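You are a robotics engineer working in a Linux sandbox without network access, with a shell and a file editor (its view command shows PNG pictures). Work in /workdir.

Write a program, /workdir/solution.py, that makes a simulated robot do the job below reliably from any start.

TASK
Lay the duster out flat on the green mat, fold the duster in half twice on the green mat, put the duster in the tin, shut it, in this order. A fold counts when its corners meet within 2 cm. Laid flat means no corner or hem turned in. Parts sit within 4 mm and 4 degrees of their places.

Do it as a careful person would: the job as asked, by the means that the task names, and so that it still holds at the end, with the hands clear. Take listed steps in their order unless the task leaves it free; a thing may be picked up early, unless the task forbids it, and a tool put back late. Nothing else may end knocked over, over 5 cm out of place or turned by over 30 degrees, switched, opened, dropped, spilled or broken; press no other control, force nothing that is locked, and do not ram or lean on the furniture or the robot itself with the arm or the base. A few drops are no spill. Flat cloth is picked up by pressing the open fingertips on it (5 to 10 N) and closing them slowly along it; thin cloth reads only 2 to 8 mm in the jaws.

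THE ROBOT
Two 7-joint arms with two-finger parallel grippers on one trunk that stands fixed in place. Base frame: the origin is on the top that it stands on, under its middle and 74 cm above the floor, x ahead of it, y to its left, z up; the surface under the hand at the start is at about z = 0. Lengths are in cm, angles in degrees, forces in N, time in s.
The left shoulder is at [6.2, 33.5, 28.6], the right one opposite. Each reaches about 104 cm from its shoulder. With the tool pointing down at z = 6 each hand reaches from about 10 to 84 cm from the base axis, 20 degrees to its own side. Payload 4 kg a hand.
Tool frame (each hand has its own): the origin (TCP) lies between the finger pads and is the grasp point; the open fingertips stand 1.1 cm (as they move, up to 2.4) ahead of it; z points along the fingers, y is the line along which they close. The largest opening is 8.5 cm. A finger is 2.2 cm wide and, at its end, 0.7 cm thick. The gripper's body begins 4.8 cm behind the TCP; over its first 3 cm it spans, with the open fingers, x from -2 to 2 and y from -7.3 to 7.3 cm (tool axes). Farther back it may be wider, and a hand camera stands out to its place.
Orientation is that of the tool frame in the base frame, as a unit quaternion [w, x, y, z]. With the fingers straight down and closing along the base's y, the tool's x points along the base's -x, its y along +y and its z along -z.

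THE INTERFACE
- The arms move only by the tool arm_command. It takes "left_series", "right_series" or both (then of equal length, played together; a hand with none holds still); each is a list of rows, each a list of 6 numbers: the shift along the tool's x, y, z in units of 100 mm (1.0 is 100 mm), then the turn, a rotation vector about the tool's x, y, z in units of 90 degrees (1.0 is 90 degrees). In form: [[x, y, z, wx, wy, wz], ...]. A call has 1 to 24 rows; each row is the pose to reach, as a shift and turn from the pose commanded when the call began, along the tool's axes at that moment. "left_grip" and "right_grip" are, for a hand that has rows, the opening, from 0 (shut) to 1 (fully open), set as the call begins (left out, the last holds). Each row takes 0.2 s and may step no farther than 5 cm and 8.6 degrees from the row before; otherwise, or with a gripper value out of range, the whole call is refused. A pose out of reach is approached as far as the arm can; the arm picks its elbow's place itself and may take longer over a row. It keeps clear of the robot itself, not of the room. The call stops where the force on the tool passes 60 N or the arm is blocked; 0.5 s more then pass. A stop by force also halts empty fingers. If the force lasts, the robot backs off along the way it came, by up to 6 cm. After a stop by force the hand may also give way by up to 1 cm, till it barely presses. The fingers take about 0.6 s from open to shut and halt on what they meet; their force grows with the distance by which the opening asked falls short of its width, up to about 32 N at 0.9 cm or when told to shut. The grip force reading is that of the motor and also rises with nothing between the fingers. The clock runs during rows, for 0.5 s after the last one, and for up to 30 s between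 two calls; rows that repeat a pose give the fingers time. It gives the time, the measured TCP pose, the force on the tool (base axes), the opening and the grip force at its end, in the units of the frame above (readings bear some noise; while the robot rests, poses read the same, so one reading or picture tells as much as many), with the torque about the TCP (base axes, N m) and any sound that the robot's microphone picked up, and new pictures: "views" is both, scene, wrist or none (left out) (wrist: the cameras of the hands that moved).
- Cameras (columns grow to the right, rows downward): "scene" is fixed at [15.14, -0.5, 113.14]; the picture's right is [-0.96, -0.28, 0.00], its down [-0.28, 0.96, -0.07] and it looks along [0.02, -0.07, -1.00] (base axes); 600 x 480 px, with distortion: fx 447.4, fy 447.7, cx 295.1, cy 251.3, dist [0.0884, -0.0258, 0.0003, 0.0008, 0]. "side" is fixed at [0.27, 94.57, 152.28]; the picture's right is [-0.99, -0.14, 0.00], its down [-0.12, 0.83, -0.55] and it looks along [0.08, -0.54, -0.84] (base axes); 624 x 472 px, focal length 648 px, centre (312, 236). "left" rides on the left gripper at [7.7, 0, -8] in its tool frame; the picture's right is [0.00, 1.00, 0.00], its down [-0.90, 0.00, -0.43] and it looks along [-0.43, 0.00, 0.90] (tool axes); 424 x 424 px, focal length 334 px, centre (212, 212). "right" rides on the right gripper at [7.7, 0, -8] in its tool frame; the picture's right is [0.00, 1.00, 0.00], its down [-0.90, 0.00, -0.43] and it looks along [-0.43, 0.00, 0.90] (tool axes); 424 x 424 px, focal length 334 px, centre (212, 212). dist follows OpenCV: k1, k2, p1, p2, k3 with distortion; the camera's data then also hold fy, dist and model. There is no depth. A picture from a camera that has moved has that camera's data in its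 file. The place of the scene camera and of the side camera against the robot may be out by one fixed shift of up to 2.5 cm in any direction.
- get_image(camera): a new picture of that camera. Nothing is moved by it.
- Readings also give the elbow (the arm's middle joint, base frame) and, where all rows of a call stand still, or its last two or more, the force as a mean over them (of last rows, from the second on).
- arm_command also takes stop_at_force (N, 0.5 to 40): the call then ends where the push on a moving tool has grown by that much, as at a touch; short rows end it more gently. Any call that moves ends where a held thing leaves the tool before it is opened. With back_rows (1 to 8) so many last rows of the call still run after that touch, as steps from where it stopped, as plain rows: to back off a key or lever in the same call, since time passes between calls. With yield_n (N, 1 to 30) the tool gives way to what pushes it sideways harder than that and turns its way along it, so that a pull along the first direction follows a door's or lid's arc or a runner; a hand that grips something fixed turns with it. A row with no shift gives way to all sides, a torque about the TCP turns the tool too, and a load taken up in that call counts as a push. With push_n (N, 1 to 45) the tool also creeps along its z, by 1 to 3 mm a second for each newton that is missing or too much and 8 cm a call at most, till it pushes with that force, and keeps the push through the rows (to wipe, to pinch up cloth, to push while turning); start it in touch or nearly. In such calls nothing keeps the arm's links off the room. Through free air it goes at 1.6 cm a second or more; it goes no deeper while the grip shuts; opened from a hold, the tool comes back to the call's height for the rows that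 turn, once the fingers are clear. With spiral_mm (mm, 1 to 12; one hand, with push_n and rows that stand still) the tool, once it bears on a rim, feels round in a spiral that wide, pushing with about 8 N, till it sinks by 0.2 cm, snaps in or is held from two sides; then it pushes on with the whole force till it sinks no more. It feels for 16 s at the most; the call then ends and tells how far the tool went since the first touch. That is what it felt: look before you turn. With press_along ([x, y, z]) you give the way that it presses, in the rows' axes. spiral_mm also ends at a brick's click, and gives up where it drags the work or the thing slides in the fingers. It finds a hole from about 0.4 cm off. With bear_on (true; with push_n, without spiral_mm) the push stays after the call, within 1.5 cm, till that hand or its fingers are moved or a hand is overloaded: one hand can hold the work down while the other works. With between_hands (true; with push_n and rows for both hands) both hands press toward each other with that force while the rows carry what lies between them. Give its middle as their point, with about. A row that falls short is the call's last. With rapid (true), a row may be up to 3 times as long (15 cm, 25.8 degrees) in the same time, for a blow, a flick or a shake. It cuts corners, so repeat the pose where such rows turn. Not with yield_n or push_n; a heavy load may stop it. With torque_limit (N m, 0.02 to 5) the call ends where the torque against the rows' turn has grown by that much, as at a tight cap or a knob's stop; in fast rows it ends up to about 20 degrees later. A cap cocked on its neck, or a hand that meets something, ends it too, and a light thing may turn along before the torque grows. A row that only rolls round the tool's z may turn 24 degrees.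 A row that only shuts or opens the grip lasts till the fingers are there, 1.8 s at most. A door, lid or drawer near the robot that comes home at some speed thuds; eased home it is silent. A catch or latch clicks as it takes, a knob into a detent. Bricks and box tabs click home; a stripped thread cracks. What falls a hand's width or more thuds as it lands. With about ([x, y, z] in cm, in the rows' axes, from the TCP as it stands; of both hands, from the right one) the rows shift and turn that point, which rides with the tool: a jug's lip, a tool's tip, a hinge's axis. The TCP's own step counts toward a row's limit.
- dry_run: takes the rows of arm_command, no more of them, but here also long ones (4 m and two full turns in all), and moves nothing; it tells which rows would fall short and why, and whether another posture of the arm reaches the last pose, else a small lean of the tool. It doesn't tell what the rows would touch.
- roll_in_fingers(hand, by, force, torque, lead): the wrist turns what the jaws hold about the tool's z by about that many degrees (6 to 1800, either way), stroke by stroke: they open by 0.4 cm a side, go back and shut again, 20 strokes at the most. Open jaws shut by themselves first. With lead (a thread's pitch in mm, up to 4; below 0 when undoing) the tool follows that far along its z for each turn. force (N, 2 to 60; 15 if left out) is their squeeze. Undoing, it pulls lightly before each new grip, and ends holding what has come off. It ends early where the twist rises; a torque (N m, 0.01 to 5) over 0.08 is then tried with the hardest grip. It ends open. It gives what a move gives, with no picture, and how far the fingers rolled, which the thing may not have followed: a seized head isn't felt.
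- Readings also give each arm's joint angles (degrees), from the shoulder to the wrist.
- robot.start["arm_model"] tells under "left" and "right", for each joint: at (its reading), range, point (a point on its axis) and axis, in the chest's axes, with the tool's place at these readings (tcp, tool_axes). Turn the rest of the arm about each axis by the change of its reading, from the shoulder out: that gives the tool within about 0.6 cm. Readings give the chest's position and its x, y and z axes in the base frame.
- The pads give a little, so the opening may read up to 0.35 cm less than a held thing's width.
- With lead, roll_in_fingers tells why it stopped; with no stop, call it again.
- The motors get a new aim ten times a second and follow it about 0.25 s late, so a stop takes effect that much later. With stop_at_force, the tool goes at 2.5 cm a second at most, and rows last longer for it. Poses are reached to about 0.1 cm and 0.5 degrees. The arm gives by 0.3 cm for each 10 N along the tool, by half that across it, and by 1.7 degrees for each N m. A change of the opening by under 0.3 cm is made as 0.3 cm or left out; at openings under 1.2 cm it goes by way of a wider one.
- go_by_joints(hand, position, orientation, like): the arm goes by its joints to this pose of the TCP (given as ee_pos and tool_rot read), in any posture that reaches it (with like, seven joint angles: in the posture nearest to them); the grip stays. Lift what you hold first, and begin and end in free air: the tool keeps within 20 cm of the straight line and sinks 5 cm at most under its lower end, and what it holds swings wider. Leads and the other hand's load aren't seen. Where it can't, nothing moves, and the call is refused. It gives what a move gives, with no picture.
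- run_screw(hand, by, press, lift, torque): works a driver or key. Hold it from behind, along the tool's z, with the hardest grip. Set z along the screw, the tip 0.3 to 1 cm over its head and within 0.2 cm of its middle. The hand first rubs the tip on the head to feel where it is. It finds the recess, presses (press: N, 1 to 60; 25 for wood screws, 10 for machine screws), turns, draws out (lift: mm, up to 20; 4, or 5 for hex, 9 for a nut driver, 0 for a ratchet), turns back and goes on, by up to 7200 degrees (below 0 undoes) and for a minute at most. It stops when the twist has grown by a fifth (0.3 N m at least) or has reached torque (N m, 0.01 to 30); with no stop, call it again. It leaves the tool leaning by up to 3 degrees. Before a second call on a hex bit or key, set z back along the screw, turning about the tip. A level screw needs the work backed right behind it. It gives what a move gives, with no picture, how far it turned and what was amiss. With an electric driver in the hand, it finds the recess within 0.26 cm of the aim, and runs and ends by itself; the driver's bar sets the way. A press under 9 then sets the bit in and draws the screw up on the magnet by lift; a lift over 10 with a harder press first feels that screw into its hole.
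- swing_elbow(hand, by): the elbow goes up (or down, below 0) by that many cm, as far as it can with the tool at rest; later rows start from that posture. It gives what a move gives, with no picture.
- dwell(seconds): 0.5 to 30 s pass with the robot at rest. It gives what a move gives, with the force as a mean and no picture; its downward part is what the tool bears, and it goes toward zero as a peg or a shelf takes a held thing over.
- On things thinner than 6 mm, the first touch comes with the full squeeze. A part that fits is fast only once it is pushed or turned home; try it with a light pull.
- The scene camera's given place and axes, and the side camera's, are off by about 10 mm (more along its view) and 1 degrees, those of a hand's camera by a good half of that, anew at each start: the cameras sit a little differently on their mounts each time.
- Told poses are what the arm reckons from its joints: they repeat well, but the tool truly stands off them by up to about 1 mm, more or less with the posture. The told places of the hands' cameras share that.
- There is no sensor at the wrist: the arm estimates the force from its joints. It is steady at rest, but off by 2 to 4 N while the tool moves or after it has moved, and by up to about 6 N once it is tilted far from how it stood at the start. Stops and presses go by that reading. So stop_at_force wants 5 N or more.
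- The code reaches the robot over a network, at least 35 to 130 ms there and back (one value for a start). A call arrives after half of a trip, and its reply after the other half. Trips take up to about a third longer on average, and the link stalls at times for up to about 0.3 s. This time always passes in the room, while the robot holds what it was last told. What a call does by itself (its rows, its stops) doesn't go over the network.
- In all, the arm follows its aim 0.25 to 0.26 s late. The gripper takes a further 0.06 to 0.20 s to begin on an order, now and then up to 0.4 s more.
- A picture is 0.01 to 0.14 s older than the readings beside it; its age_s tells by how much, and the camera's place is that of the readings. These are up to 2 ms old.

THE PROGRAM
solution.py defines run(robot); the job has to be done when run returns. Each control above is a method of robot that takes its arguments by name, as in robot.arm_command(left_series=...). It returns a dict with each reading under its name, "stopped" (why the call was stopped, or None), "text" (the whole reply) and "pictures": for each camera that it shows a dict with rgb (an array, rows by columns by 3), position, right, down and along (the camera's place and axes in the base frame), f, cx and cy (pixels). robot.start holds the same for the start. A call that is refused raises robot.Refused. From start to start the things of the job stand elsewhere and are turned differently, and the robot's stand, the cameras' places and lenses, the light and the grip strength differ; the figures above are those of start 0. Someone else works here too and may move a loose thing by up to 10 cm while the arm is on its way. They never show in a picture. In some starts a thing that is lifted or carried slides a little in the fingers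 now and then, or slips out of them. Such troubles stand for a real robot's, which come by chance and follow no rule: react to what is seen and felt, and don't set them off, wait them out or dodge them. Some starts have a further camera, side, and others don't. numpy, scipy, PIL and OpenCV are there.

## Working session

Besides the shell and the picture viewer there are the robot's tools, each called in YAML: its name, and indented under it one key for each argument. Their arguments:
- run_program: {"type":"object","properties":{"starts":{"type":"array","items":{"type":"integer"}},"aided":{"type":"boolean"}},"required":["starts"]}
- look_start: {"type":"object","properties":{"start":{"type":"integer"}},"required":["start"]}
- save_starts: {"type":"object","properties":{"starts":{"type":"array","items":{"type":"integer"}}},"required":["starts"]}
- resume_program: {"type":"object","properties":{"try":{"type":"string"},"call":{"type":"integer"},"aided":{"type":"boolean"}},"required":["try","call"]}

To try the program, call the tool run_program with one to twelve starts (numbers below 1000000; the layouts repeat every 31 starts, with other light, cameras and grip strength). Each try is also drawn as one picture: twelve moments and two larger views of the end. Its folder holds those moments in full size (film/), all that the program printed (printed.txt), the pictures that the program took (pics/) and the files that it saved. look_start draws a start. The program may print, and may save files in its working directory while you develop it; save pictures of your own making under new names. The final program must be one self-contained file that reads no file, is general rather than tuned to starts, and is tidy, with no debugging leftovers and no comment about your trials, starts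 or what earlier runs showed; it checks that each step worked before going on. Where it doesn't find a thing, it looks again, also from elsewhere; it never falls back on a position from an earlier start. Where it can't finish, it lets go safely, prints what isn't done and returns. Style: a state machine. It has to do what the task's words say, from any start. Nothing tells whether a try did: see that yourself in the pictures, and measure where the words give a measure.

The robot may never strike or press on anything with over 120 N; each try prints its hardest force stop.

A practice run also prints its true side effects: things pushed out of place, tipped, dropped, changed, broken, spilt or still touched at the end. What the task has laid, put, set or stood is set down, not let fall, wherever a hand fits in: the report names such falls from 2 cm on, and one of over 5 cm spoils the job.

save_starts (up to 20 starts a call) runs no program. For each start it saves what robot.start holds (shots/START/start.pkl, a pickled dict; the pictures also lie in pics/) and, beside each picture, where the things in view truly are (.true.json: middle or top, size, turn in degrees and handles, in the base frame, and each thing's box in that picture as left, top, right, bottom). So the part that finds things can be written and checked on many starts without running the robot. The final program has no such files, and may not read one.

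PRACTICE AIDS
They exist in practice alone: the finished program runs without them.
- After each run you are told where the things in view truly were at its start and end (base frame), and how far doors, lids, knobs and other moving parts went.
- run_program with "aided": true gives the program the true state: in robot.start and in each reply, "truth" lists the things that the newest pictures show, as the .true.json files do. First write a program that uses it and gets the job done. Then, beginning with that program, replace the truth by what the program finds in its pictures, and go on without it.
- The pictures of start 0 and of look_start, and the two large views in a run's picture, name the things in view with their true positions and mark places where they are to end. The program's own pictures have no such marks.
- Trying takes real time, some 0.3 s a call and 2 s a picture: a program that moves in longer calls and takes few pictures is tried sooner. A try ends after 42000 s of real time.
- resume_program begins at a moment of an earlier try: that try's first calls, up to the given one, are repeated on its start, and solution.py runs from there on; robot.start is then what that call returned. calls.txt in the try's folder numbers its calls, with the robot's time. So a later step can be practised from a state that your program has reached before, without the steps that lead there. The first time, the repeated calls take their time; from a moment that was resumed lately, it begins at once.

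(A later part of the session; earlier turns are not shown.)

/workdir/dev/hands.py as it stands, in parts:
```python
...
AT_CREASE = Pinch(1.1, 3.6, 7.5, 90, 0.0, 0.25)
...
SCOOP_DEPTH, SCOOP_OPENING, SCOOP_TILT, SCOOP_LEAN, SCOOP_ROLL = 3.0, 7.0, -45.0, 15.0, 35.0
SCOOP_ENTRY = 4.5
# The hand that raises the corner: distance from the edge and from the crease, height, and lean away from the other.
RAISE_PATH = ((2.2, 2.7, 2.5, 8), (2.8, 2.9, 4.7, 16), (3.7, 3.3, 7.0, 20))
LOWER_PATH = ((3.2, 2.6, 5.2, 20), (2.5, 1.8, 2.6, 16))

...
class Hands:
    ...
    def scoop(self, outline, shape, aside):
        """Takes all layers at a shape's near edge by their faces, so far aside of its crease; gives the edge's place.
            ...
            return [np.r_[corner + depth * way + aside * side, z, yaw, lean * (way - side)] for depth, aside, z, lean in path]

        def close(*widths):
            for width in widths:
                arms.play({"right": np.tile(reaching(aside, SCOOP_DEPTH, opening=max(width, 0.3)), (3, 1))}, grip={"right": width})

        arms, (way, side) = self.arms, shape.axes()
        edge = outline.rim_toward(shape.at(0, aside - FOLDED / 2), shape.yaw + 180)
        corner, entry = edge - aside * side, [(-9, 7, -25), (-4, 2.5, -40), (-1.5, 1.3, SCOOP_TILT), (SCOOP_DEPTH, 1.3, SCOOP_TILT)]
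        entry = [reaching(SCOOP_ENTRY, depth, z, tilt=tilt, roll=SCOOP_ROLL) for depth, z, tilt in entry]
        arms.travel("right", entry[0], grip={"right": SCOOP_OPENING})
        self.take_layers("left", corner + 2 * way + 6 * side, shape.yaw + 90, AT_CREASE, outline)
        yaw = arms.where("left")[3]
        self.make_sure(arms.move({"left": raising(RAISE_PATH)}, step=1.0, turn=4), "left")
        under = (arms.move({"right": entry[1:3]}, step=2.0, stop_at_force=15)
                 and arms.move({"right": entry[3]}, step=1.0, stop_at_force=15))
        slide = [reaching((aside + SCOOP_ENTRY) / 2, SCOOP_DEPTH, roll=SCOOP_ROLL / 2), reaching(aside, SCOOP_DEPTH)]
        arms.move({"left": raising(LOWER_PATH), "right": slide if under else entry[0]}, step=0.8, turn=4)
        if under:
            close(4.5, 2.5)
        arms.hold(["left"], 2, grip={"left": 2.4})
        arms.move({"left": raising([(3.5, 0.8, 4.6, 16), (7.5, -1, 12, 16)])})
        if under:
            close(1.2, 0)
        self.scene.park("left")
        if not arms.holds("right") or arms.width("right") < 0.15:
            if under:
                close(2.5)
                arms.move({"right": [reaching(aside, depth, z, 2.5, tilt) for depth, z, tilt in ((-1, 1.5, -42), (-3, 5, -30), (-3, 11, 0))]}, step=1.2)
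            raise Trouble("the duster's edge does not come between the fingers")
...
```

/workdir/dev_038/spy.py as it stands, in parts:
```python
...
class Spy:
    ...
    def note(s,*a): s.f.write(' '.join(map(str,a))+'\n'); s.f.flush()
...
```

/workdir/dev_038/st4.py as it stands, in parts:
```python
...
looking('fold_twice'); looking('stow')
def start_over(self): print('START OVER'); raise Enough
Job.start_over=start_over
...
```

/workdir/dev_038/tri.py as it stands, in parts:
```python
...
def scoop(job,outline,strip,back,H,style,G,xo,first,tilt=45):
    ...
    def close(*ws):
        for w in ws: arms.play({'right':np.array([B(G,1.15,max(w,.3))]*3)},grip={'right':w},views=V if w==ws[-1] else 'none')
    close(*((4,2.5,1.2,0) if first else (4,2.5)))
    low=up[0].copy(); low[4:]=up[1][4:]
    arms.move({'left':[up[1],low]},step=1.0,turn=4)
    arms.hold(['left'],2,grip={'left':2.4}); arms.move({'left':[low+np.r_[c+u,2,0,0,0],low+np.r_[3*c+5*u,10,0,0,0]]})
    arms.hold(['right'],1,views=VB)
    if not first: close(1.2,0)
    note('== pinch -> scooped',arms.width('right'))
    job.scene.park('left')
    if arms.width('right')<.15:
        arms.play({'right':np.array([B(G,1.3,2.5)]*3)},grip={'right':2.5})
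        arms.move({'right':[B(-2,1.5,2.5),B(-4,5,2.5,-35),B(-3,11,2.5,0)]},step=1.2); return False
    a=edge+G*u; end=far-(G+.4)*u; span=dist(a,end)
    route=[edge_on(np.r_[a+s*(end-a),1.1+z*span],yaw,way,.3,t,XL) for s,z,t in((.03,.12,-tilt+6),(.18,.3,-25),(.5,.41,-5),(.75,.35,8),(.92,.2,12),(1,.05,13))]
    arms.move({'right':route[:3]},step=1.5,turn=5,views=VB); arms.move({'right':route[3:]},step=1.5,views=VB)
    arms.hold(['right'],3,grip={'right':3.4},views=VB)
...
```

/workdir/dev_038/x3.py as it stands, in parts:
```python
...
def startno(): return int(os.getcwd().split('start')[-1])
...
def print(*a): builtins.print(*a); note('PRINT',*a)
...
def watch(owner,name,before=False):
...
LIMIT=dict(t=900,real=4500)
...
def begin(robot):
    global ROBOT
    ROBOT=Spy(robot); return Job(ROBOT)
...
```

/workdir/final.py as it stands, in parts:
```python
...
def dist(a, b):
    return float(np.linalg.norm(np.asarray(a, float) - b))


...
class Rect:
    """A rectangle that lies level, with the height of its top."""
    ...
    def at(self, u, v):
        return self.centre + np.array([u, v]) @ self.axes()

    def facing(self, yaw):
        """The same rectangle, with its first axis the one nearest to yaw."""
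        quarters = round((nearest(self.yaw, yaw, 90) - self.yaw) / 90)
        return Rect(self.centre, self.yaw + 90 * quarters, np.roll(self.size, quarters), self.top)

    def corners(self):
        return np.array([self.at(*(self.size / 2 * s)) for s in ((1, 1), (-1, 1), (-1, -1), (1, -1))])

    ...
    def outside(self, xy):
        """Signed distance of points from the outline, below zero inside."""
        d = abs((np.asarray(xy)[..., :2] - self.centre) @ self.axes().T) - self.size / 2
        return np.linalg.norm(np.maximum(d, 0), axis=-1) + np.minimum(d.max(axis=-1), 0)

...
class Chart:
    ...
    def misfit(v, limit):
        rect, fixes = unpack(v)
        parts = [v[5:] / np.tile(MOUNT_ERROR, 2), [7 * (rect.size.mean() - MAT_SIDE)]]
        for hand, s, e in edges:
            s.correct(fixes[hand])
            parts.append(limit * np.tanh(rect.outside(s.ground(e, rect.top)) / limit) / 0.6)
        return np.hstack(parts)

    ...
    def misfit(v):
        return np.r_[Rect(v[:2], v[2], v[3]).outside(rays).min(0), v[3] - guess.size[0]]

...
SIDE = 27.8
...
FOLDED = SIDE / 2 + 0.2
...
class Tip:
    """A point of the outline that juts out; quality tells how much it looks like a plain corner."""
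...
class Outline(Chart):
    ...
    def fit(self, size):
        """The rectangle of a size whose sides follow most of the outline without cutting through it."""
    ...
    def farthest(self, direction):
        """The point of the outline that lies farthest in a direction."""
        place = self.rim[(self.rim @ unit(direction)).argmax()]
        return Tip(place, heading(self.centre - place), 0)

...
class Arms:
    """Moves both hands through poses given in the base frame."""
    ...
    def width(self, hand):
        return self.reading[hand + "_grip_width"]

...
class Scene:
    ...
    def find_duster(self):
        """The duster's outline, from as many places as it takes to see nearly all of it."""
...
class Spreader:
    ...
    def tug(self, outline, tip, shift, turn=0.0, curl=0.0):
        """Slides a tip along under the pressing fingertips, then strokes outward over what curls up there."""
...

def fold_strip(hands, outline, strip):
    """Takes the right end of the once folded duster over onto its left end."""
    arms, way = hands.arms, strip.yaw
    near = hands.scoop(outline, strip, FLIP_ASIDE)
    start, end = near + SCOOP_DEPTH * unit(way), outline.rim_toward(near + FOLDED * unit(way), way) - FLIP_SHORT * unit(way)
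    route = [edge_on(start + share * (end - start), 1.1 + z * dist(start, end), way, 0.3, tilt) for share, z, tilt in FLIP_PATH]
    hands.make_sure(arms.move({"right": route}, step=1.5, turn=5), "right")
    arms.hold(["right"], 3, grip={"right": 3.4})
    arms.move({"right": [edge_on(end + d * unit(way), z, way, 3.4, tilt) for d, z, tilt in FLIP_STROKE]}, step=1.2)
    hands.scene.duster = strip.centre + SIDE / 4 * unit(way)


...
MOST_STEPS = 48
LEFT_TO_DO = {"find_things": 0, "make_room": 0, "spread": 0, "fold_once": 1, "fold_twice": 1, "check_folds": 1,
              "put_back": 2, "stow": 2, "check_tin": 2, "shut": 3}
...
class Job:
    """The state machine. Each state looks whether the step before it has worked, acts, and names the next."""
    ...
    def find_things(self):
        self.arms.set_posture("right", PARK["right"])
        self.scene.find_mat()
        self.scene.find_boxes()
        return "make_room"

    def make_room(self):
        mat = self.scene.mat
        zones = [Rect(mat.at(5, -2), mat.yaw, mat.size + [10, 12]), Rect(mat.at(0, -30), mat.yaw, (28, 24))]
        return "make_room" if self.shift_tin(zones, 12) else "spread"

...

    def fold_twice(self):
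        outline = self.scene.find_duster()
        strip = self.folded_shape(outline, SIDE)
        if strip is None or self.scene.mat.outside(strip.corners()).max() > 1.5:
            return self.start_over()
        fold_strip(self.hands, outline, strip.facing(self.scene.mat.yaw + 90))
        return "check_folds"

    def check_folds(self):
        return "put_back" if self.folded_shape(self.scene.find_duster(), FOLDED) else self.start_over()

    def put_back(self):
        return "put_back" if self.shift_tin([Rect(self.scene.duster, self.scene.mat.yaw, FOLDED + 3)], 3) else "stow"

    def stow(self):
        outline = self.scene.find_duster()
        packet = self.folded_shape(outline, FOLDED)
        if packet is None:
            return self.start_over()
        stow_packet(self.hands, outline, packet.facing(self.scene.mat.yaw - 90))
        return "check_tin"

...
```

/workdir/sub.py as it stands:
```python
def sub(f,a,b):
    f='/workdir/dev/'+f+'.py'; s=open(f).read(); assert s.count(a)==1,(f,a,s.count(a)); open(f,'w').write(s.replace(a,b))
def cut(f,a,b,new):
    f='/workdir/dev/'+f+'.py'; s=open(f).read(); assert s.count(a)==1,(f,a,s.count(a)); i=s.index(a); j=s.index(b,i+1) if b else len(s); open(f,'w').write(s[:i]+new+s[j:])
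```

View /workdir/m.png

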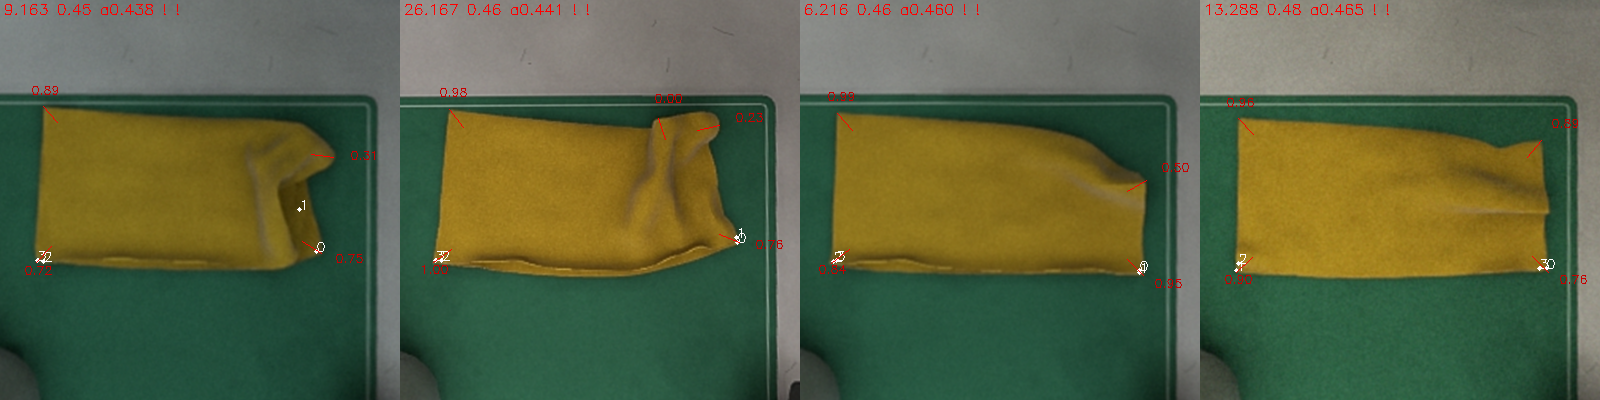

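```bash
cd /workdir; for d in runs/038_start*; do echo ${d#runs/038_} $(grep "== misfit" $d/log.txt | sed 's/.*-> //'); done; cat > e.py <<'EOF'
from sub import *
sub('hands','SCOOP_ENTRY = 4.5','SCOOP_ENTRY = 4.8')
sub('hands','''RAISE_PATH = ((2.2, 2.7, 2.5, 8), (2.8, 2.9, 4.7, 16), (3.7, 3.3, 7.0, 20))
LOWER_PATH = ((3.2, 2.6, 5.2, 20), (2.5, 1.8, 2.6, 16))''','''RAISE_PATH = ((2.2, 2.6, 2.5, 8), (2.7, 2.8, 4.7, 17), (3.5, 3.3, 7.0, 23))
LOWER_PATH = ((3.1, 2.5, 5.2, 23), (2.4, 1.8, 2.6, 23))''')
sub('hands','[(3.5, 0.8, 4.6, 16), (7.5, -1, 12, 16)]','[(3.4, 0.8, 4.6, 23), (7.5, -1, 12, 20)]')
sub('hands','[(-9, 7, -25), (-4, 2.5, -40),','[(-13, 9, -12), (-4, 2.5, -38),')
sub('fold','''def fold_strip(''','''def straighten_strip(spreader, outline, strip):
    """Draws out the end of the strip's crease that falls shortest."""
    ends = [(outline.farthest(strip.yaw + turn).place, strip.at(*strip.size * [side, -1] / 2), strip.yaw + turn + 180)
            for side, turn in ((1, -45), (-1, -135))]
    place, corner, inward = max(ends, key=lambda end: dist(*end[:2]))
    spreader.tug(outline, Tip(place, inward, 0), corner - place, curl=0.5)


def fold_strip(''')
cut('main','    def fold_twice','        return "check_folds"','''    def fold_twice(self):
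        mat, outline = self.scene.mat, self.scene.find_duster()
        strip = outline.fit((SIDE, FOLDED)).facing(mat.yaw + 90)
        short, over = outline.misfit(strip)
        if strip.size[0] < SIDE or mat.outside(strip.corners()).max() > 2.5 or over > 2 or short > 5.5 - self.tugs:
            return self.start_over()
        if short > 1.6 + self.tugs / 2:
            self.tugs += 1
            straighten_strip(self.spreader, outline, strip)
            return "fold_twice"
        fold_strip(self.hands, outline, strip)
''')
EOF
python3 e.py; cat > dev/st5.py <<'EOF'

STARTS=[int(s) for s in '6 13 26 9 0 18 8 7 12 3 10 14'.split()]
def idx(): return STARTS.index(startno()) if startno() in STARTS else startno()%12
LIMIT.update(t=800,real=4000)
FLIP_ASIDE=[10.,9.][idx()//2%2]; AT_CREASE=AT_CREASE._replace(layers=[.25,.21,.25][idx()%3])
_take_packet=take_packet
def take_packet(hands,outline,packet):
    global RAISE_PATH,AT_CREASE
    k=idx()%2*2; note('>> S%d'%k)
    if k<2: return _take_packet(hands,outline,packet)
    keep=RAISE_PATH,AT_CREASE; RAISE_PATH=((2.2, 2.6, 2.5, 8), (2.9, 2.8, 4.5, 17), (3.8, 3.3, 6.5, 23)); AT_CREASE=AT_CREASE._replace(layers=.45)
    try: hands.scoop(outline,packet.facing(packet.yaw+180),8.)
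    finally: RAISE_PATH,AT_CREASE=keep
    note('== pinch -> scooped',hands.arms.width('right')); return SCOOP_DEPTH
watch(None,'straighten_strip',True)
_p2=Arms.play
def play2(self,rows,*a,**k):
    if LIMIT.get('look') and VIEWS and not a and 'views' not in k and list(rows)==['right'] and rows['right'][-1][2]<8 and 'push_n' not in k and LIMIT['look']>1: k['views']='wrist'
    return _p2(self,rows,*a,**k)
Arms.play=play2
def looking(name):
    f=getattr(Job,name)
    def g(self):
        LIMIT['look']=2; note('>> V aside',FLIP_ASIDE,'layers',AT_CREASE.layers)
        try: return f(self)
        finally: LIMIT['look']=0
    setattr(Job,name,g)
looking('fold_twice'); looking('stow')
_so=Job.start_over
def start_over(self):
    print('START OVER')
    if self.arms.reading['time']>430: raise Enough
    return _so(self)
Job.start_over=start_over
def shut(self): raise Enough
Job.shut=shut
if os.environ.get('V')=='2':
    def run(robot):
        job=begin(robot); job.find_things(); job.make_room(); job.scene.duster=np.array([24,15.]); job.fold_twice(); job.scene.duster=np.array([24,22.])
        job.robot._r.poly=Rect((24.7,22),0,14.2).corners(); job.put_back(); job.stow()
EOF
sh mk.sh st5; for n in 6 13; do V=2 python3 dev/fake.py $n 24.7 15 0 14 27.8 2>&1 | tail -32 | cut -c1-170; done
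```

```text
start0 [0.49 0.29] [0.58 0.34] [0.60 0.38]
start10 [0.40 0.14] [0.43 0.17] [0.42 0.14]
start12 [0.48 0.33] [0.35 0.12] [0.37 0.10]
start13 [0.55 0.30] [2.53 0.25]
start14 [0.42 0.13] [0.37 0.32] [0.39 0.33]
start18 [0.44 0.16] [0.78 0.56] [0.76 0.57]
start26 [0.52 0.30] [3.32 1.51]
start3 [0.63 0.14] [0.36 0.03] [0.38 0.05]
start6 [0.56 0.34] [3.39 0.26]
start7 [0.46 0.18] [0.37 0.14] [0.38 0.14]
start8 [0.46 0.24] [0.51 0.64] [0.46 0.66]
start9 [0.42 0.32] [3.75 0.03]
Traceback (most recent call last):
  File "/workdir/dev/fake.py", line 89, in <module>
    import os; sys.path.insert(0,'/workdir'); import solution as S
                                              ^^^^^^^^^^^^^^^^^^^^
  File "/workdir/solution.py", line 1750, in <module>
    FLIP_ASIDE=[10.,9.][idx()//2%2]; AT_CREASE=AT_CREASE._replace(layers=[.25,.21,.25][idx()%3])
                        ~~~^^
  File "/workdir/solution.py", line 1748, in idx
    def idx(): return STARTS.index(startno()) if startno() in STARTS else startno()%12
                                                 ~~~~~~~^^
  File "/workdir/solution.py", line 1681, in startno
    def startno(): return int(os.getcwd().split('start')[-1])
                          ~~~^^^^^^^^^^^^^^^^^^^^^^^^^^^^^^^^
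ValueError: invalid literal for int() with base 10: '/workdir'
Traceback (most recent call last):
  File "/workdir/dev/fake.py", line 89, in <module>
    import os; sys.path.insert(0,'/workdir'); import solution as S
                                              ^^^^^^^^^^^^^^^^^^^^
  File "/workdir/solution.py", line 1750, in <module>
    FLIP_ASIDE=[10.,9.][idx()//2%2]; AT_CREASE=AT_CREASE._replace(layers=[.25,.21,.25][idx()%3])
                        ~~~^^
  File "/workdir/solution.py", line 1748, in idx
    def idx(): return STARTS.index(startno()) if startno() in STARTS else startno()%12
                                                 ~~~~~~~^^
  File "/workdir/solution.py", line 1681, in startno
    def startno(): return int(os.getcwd().split('start')[-1])
                          ~~~^^^^^^^^^^^^^^^^^^^^^^^^^^^^^^^^
ValueError: invalid literal for int() with base 10: '/workdir'
```

```bash
cd /workdir; python3 - <<'EOF'
from sub import *
sub('st5','FLIP_ASIDE=[10.,9.][idx()//2%2]; AT_CREASE=AT_CREASE._replace(layers=[.25,.21,.25][idx()%3])\n','''_begin=begin
def begin(robot):
    global FLIP_ASIDE,AT_CREASE
    FLIP_ASIDE=[10.,9.][idx()//2%2]; AT_CREASE=AT_CREASE._replace(layers=[.25,.21,.25][idx()%3]); return _begin(robot)
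''')
EOF
sh mk.sh st5; for n in 6 13; do V=2 python3 dev/fake.py $n 24.7 15 0 14 27.8 2>&1 | tail -32 | cut -c1-170; done; sed -n '/STATE fold_twice/,$p' runs/fake_start13/log.txt | grep -E "margin|PRINT|REFUSED|>>" | cut -c1-130 | head -50
```

```text
28 6 -1.2 [('r', [50, -21, 3, 90, 0, 0], -1.2, 29)]
29 0 -1.3 [('r', [50, -21, 3, 90, 0, 0], -1.3, 28)]
29 1 -1.3 [('r', [50, -21, 3, 90, 0, 0], -1.3, 28)]
29 2 -1.3 [('r', [50, -21, 2, 90, 0, 0], -1.3, 27)]
29 3 -1.3 [('r', [50, -21, 2, 90, 0, 0], -1.3, 27)]
30 0 -1.3 [('r', [50, -21, 2, 90, 0, 0], -1.3, 27)]
30 1 -1.3 [('r', [50, -21, 2, 90, 0, 0], -1.3, 27)]
STATE fold_twice 31 44.8
49 4 0.2 [('r', [25, 6, 3, 41, 17, -44], 3.9, 10)]
50 0 0.3 [('l', [29, 5, 7, 90, 23, 23], 8.9, 23), ('r', [25, 6, 3, 38, 17, -44], 3.9, 9)]
Traceback (most recent call last):
  File "/workdir/dev/fake.py", line 91, in <module>
    f=Fake(n%31,S,[float(v) for v in sys.argv[2:]]); t=time.process_time(); S.run(f); print('sim',round(f.t),'cpu',round(time.process_time()-t))
                                                                            ~~~~~^^^
  File "/workdir/solution.py", line 1787, in run
    job=begin(robot); job.find_things(); job.make_room(); job.scene.duster=np.array([24,15.]); job.fold_twice(); job.scene.duster=np.array([24,22.])
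                                                                                               ~~~~~~~~~~~~~~^^
  File "/workdir/solution.py", line 1773, in g
    try: return f(self)
                ~^^^^^^
  File "/workdir/solution.py", line 1732, in g
    return f(self)
  File "/workdir/solution.py", line 1617, in fold_twice
    fold_strip(self.hands, outline, strip)
    ~~~~~~~~~~^^^^^^^^^^^^^^^^^^^^^^^^^^^^
  File "/workdir/solution.py", line 1340, in fold_strip
    near = hands.scoop(outline, strip, FLIP_ASIDE)
  File "/workdir/solution.py", line 1699, in g
    r=f(*a,**k)
  File "/workdir/solution.py", line 1076, in scoop
    raise Trouble("the duster's edge does not come between the fingers")
solution.Trouble: the duster's edge does not come between the fingers
28 6 -1.2 [('r', [45, -4, 3, 90, 0, 0], -1.2, 33)]
29 0 -1.3 [('r', [45, -4, 3, 90, 0, 0], -1.3, 33)]
29 1 -1.3 [('r', [45, -4, 3, 90, 0, 0], -1.3, 32)]
29 2 -1.3 [('r', [45, -4, 2, 90, 0, 0], -1.3, 32)]
29 3 -1.3 [('r', [45, -4, 2, 90, 0, 0], -1.3, 31)]
30 0 -1.3 [('r', [45, -4, 2, 90, 0, 0], -1.3, 32)]
30 1 -1.3 [('r', [45, -4, 2, 90, 0, 0], -1.3, 32)]
STATE fold_twice 31 44.8
49 4 0.2 [('r', [25, 6, 3, 41, 17, -44], 3.9, 10)]
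50 0 0.3 [('l', [29, 5, 7, 90, 23, 23], 8.8, 23), ('r', [25, 6, 3, 38, 17, -44], 3.9, 9)]
Traceback (most recent call last):
  File "/workdir/dev/fake.py", line 91, in <module>
    f=Fake(n%31,S,[float(v) for v in sys.argv[2:]]); t=time.process_time(); S.run(f); print('sim',round(f.t),'cpu',round(time.process_time()-t))
                                                                            ~~~~~^^^
  File "/workdir/solution.py", line 1787, in run
    job=begin(robot); job.find_things(); job.make_room(); job.scene.duster=np.array([24,15.]); job.fold_twice(); job.scene.duster=np.array([24,22.])
                                                                                               ~~~~~~~~~~~~~~^^
  File "/workdir/solution.py", line 1773, in g
    try: return f(self)
                ~^^^^^^
  File "/workdir/solution.py", line 1732, in g
    return f(self)
  File "/workdir/solution.py", line 1617, in fold_twice
    fold_strip(self.hands, outline, strip)
    ~~~~~~~~~~^^^^^^^^^^^^^^^^^^^^^^^^^^^^
  File "/workdir/solution.py", line 1340, in fold_strip
    near = hands.scoop(outline, strip, FLIP_ASIDE)
  File "/workdir/solution.py", line 1699, in g
    r=f(*a,**k)
  File "/workdir/solution.py", line 1076, in scoop
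    raise Trouble("the duster's edge does not come between the fingers")
solution.Trouble: the duster's edge does not come between the fingers
  margin 9.0 at 0 of 10 {'right': [24.0, 11.0, 36.0, 90.0, -0.0, -20.0]}
>> scoop [. R([24.71, 15.05] 90.0 [27.8, 14.1] t0.0) 10.00]
  margin 6.0 at 10 of 11 {'right': [25.0, -9.0, 9.0, 37.0, 15.0, -12.0]}
  margin 1.5 at 15 of 16 {'left': [31.0, 3.0, 12.0, 90.0, 3.0, 0.0]}
  margin 4.2 at 1 of 10 {'left': [28.0, 5.0, 7.0, 90.0, 23.0, 23.0]}
  margin 3.1 at 7 of 8 {'right': [25.0, 2.0, 3.0, 41.0, 17.0, -44.0]}
  margin 0.2 at 4 of 5 {'right': [25.0, 6.0, 3.0, 41.0, 17.0, -44.0]}
  margin 0.3 at 0 of 12 {'left': [30.0, 4.0, 3.0, 90.0, 23.0, 23.0], 'right': [22.0, 7.0, 3.0, 6.0, 17.0, -44.0]}
  margin 1.6 at 3 of 14 {'right': [22.0, -1.0, 11.0, 0.0, 15.0, 0.0]}
```

```bash
cd /workdir; sed -n '/>> scoop/,$p' runs/fake_start13/log.txt | tail -32 | cut -c1-140; grep -n "grip" dev/fake.py | cut -c1-220
```

```text
48 arm_ t=72.4 real=5 {'stop_at_force': 15}  ['']
    r [25.39, 0.19, 4.76] F [0.0, 0.0, 0.0] w 7.0 0.1 q [24, 47, 0, 135, -94, 47, 112] e [34, -21, 57]
  margin 0.2 at 4 of 5 {'right': [25.0, 6.0, 3.0, 41.0, 17.0, -44.0]}
49 arm_ t=74.0 real=5 {'stop_at_force': 15}  ['']
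    r [25.38, 4.69, 4.76] F [0.0, 0.0, 0.0] w 7.0 0.1 q [31, 47, 0, 131, -98, 47, 107] e [32, -17, 57]
  margin 0.3 at 0 of 12 {'left': [30.0, 4.0, 3.0, 90.0, 23.0, 23.0], 'right': [22.0, 7.0, 3.0, 6.0, 17.0, -44.0]}
50 arm_ t=77.0 real=5 {}  ['']
    l [30.79, 4.38, 4.54] F [0.0, 0.0, 0.0] w 1.2 0.1 q [25, 42, 0, 115, -46, 45, -75] e [32, 21, 60]
    r [22.12, 5.51, 4.84] F [0.0, 0.0, 0.0] w 7.0 0.1 q [36, 47, 0, 135, -106, 47, 78] e [31, -15, 58]
51 arm_ t=78.2 real=5 {'right_grip': 0.5294117647058824}  ['']
    r [22.26, 4.27, 4.32] F [0.0, 0.0, 0.0] w 4.5 0.1 q [34, 48, 0, 136, -106, 48, 80] e [32, -16, 57]
52 arm_ t=79.4 real=5 {'right_grip': 0.29411764705882354}  ['']
    r [22.31, 3.43, 3.74] F [0.0, 0.0, 0.0] w 2.5 0.1 q [32, 49, 0, 137, -106, 48, 83] e [33, -16, 56]
53 arm_ t=80.4 real=5 {'left_grip': 0.2823529411764706}  ['']
    l [30.79, 4.38, 4.54] F [0.0, 0.0, 0.0] w 2.4 0.1 q [25, 42, 0, 115, -46, 45, -75] e [32, 21, 60]
54 arm_ t=81.8 real=5 {}  ['']
    l [33.49, 9.38, 14.03] F [0.0, 0.0, 0.0] w 2.4 0.1 q [19, 28, 0, 112, -31, 57, -88] e [25, 26, 66]
55 arm_ t=83.0 real=5 {'right_grip': 0.1411764705882353}  ['']
    r [22.31, 2.95, 3.3] F [0.0, 0.0, 0.0] w 1.2 0.1 q [31, 50, 0, 137, -106, 48, 84] e [33, -16, 56]
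56 arm_ t=84.2 real=5 {'right_grip': 0.0}  ['']
    r [22.31, 2.64, 2.98] F [0.0, 0.0, 0.0] w 0.0 0.1 q [31, 51, 0, 137, -107, 49, 85] e [34, -16, 55]
57 arm_ t=85.2 real=5 {}  ['']
    l [33.49, 9.38, 18.03] F [0.0, 0.0, 0.0] w 2.4 0.1 q [19, 24, 0, 109, -29, 63, -92] e [22, 27, 67]
58 go_b t=85.2 real=5 {'hand': 'left', 'position': [20.0, 62.0, 28.3]}  ['']
    l [20.0, 62.0, 28.3] F [0.0, 0.0, 0.0] w 2.4 0.1 q [-64, 4, 0, 107, 0, 69, 4] e [7, 36, 71]
59 arm_ t=86.0 real=5 {}  ['']
    l [20.0, 62.0, 28.3] F [0.0, 0.0, 0.0] w 2.4 0.1 q [-64, 4, 0, 107, 0, 69, 4] e [7, 36, 71]
60 arm_ t=87.2 real=5 {'right_grip': 0.29411764705882354}  ['']
    r [22.31, 3.43, 3.74] F [0.0, 0.0, 0.0] w 2.5 0.1 q [32, 49, 0, 137, -106, 48, 83] e [33, -16, 56]
  margin 1.6 at 3 of 14 {'right': [22.0, -1.0, 11.0, 0.0, 15.0, 0.0]}
61 arm_ t=90.6 real=5 {}  ['']
    r [22.31, -0.65, 13.2] F [0.0, 0.0, 0.0] w 2.5 0.1 q [53, 27, 0, 110, -15, 53, -43] e [17, -18, 66]
41:            if h+'_grip' in k:
42:                s.r[h+'_grip_width']=k[h+'_grip']*8.5
43:                if k[h+'_grip']>.05: s.held.pop(h,None)
48:                if h in s.held: s.r[h+'_grip_width']=dict(poly=1.2 if cv2.contourArea(np.float32(s.poly))<450 and len(s.poly)==4 else .22,tin=.4,lid=2.5)[s.held[h]]
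52:            if 'push_n' in k and h+'_grip' not in k and h not in s.held and S.dist(old[h][:2],s.where(h)[:2])>.5:
```

```bash
cd /workdir; sed -n 44,47p dev/fake.py | cut -c1-260; sed -n 49,58p dev/fake.py | cut -c1-240
```

```text
                elif h not in s.held:
                    if w[2]<1.6 and cv2.pointPolygonTest(np.float32(s.poly),tuple(map(float,w[:2])),True)>-.5: s.held[h]='poly'
                    elif np.linalg.norm(w[:2]-s.lid.centre)<1.5: s.held[h]='lid'
                    elif abs(s.tin.outside(w[:2]))<1.5: s.held[h]='tin'
            for r in rows: s._set(h,p+R@r[:3]*10,R@Rot.from_rotvec(r[3:]*90,degrees=True).as_matrix()); s.top=max(s.top,s.where(h)[2])
            floor={'tin':2.2,'lid':1.7+4.3*(S.dist(s.where(h)[:2],s.tin.centre)<3)}.get(s.held.get(h),.3)
            if 'stop_at_force' in k and s.where(h)[2]<floor: p,R=s.tcp(h); s._set(h,p+[0,0,floor-s.where(h)[2]],R); s.r['stopped']='force'
            if 'push_n' in k and h+'_grip' not in k and h not in s.held and S.dist(old[h][:2],s.where(h)[:2])>.5:
                w=s.where(h); t=np.radians(np.clip(w[3]-old[h][3],-2,9)); s.poly=(s.poly-old[h][:2])@np.array([[np.cos(t),np.sin(t)],[-np.sin(t),np.cos(t)]])+w[:2]
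        cloth=[h for h in s.held if s.held[h]=='poly']
        if len(cloth)==2 and len(hs)==2:
            a,b=s.where('left'),s.where('right'); m=(a+b)[:2]/2; d=(a-b)[:2]/S.dist(a[:2],b[:2]); n=np.array([d[1],-d[0]]); mv=m-(old['left']+old['right'])[:2]/2
            if abs(mv@n)>2: s.dirn=n*np.sign(mv@n)
            if max(a[2],b[2])>1.9 and abs(mv@n)>0: s.high=max(s.top,getattr(s,'high',0))
```

```bash
cd /workdir; sed -i 's/if w\[2\]<1.6 and cv2/if w[2]<1.9 and cv2/' dev/fake.py; for n in 6 13 9; do V=2 python3 dev/fake.py $n 24.7 15 0 14 27.8 2>&1 | sed -n '/STATE fold_twice/,$p' | grep -v "^[0-9]* [0-9]* -1" | tail -12 | cut -c1-170; done; sed -n '/STATE stow/,$p' runs/fake_start13/log.txt | grep -E "margin|PRINT|REFUSED|>>" | cut -c1-130 | head -50
```

```text
STATE fold_twice 31 44.8
49 4 0.2 [('r', [25, 6, 3, 41, 17, -44], 3.9, 10)]
50 0 0.3 [('l', [29, 5, 7, 90, 23, 23], 8.9, 23), ('r', [25, 6, 3, 38, 17, -44], 3.9, 9)]
STATE put_back 62 97.4
66 2 0.1 [('r', [41, -12, 5, 0, 0, 0], 0.1, 26)]
66 3 -0.7 [('r', [41, -12, 4, 0, 0, 0], -0.7, 24)]
68 3 0.1 [('r', [38, -9, 3, 8, 0, 0], 0.1, 23)]
STATE stow 71 111.8
sim 150 cpu 7
90 3 0.4 [('l', [29, 18, 6, 90, 23, 23], 5.8, 17), ('r', [24, 20, 3, 30, 17, -44], 3.9, 8)]
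90 5 0.5 [('l', [29, 18, 5, 90, 23, 23], 5.9, 17), ('r', [24, 21, 3, 24, 17, -44], 4.0, 8)]
90 6 0.2 [('l', [29, 18, 5, 90, 23, 23], 6.0, 18), ('r', [24, 21, 3, 21, 17, -44], 4.0, 8)]
90 7 -0.1 [('l', [29, 18, 4, 90, 23, 23], 6.1, 18), ('r', [24, 21, 3, 18, 17, -44], 3.9, 7)]
90 8 -0.3 [('l', [30, 18, 4, 90, 23, 23], 6.1, 18), ('r', [24, 21, 3, 15, 17, -44], 3.9, 7)]
90 9 -0.5 [('l', [30, 17, 3, 90, 23, 23], 5.6, 18), ('r', [24, 21, 3, 12, 17, -44], 3.9, 7)]
90 10 -0.7 [('l', [30, 17, 3, 90, 23, 23], 5.2, 18), ('r', [24, 21, 3, 9, 17, -44], 3.9, 7)]
90 11 -0.8 [('l', [30, 17, 3, 90, 23, 23], 4.8, 18), ('r', [24, 21, 3, 6, 17, -44], 3.9, 6)]
91 0 -0.0 [('r', [24, 20, 3, 6, 17, -44], 3.4, 6)]
91 1 -0.0 [('r', [24, 20, 3, 6, 17, -44], 3.4, 6)]
91 2 -0.0 [('r', [24, 20, 3, 6, 17, -44], 3.4, 6)]
sim 170 cpu 9
90 3 0.4 [('l', [29, 18, 6, 90, 23, 23], 5.8, 17), ('r', [24, 20, 3, 30, 17, -44], 3.9, 8)]
90 5 0.5 [('l', [29, 18, 5, 90, 23, 23], 6.0, 17), ('r', [24, 20, 3, 24, 17, -44], 4.0, 7)]
90 6 0.2 [('l', [29, 18, 5, 90, 23, 23], 6.1, 17), ('r', [24, 21, 3, 21, 17, -44], 4.0, 7)]
90 7 -0.1 [('l', [29, 18, 4, 90, 23, 23], 6.2, 18), ('r', [24, 21, 3, 18, 17, -44], 3.9, 7)]
90 8 -0.3 [('l', [30, 18, 4, 90, 23, 23], 6.1, 18), ('r', [24, 21, 3, 15, 17, -44], 3.9, 7)]
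90 9 -0.5 [('l', [30, 17, 3, 90, 23, 23], 5.6, 18), ('r', [24, 21, 3, 12, 17, -44], 3.9, 7)]
90 10 -0.7 [('l', [30, 17, 3, 90, 23, 23], 5.2, 18), ('r', [24, 21, 3, 9, 17, -44], 3.9, 6)]
90 11 -0.8 [('l', [30, 17, 3, 90, 23, 23], 4.8, 18), ('r', [24, 21, 3, 6, 17, -44], 3.9, 6)]
91 0 -0.0 [('r', [24, 20, 3, 6, 17, -44], 3.4, 5)]
91 1 -0.0 [('r', [24, 20, 3, 6, 17, -44], 3.4, 5)]
91 2 -0.0 [('r', [24, 20, 3, 6, 17, -44], 3.4, 5)]
sim 173 cpu 8
  margin 5.4 at 17 of 18 {'right': [20.0, 21.0, 36.0, 15.0, -19.0, -5.0]}
>> S2
>> scoop [. R([24.7, 21.99] 90.0 [14.1, 14.1] t0.0) 8.00]
  margin 8.2 at 0 of 9 {'right': [25.0, 5.0, 9.0, 37.0, 15.0, -12.0]}
  margin 1.5 at 13 of 14 {'left': [31.0, 17.0, 12.0, 90.0, 6.0, 0.0]}
  margin 3.5 at 2 of 10 {'left': [28.0, 19.0, 6.0, 90.0, 23.0, 23.0]}
  margin 3.5 at 7 of 8 {'right': [25.0, 16.0, 3.0, 41.0, 17.0, -44.0]}
  margin 0.2 at 4 of 5 {'right': [25.0, 20.0, 3.0, 41.0, 17.0, -44.0]}
  margin -0.8 at 11 of 12 {'left': [30.0, 17.0, 3.0, 90.0, 23.0, 23.0], 'right': [24.0, 21.0, 3.0, 6.0, 17.0, -44.0]}
  margin -0.0 at 0 of 3 {'right': [24.0, 20.0, 3.0, 6.0, 17.0, -44.0]}
  margin 0.6 at 0 of 3 {'right': [24.0, 19.0, 2.0, 6.0, 17.0, -44.0]}
  margin 0.6 at 0 of 2 {'left': [30.0, 17.0, 3.0, 90.0, 23.0, 23.0]}
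  margin 3.7 at 0 of 10 {'right': [24.0, 21.0, 19.0, 6.0, 0.0, 0.0]}
  margin 8.3 at 12 of 13 {'right': [47.0, 0.0, 19.0, -12.0, 0.0, 0.0]}
  margin 6.1 at 4 of 7 {'right': [49.0, 10.0, 15.0, -12.0, 0.0, 0.0]}
  margin 4.6 at 22 of 23 {'right': [45.0, -8.0, 2.0, -12.0, 3.0, 16.0]}
```

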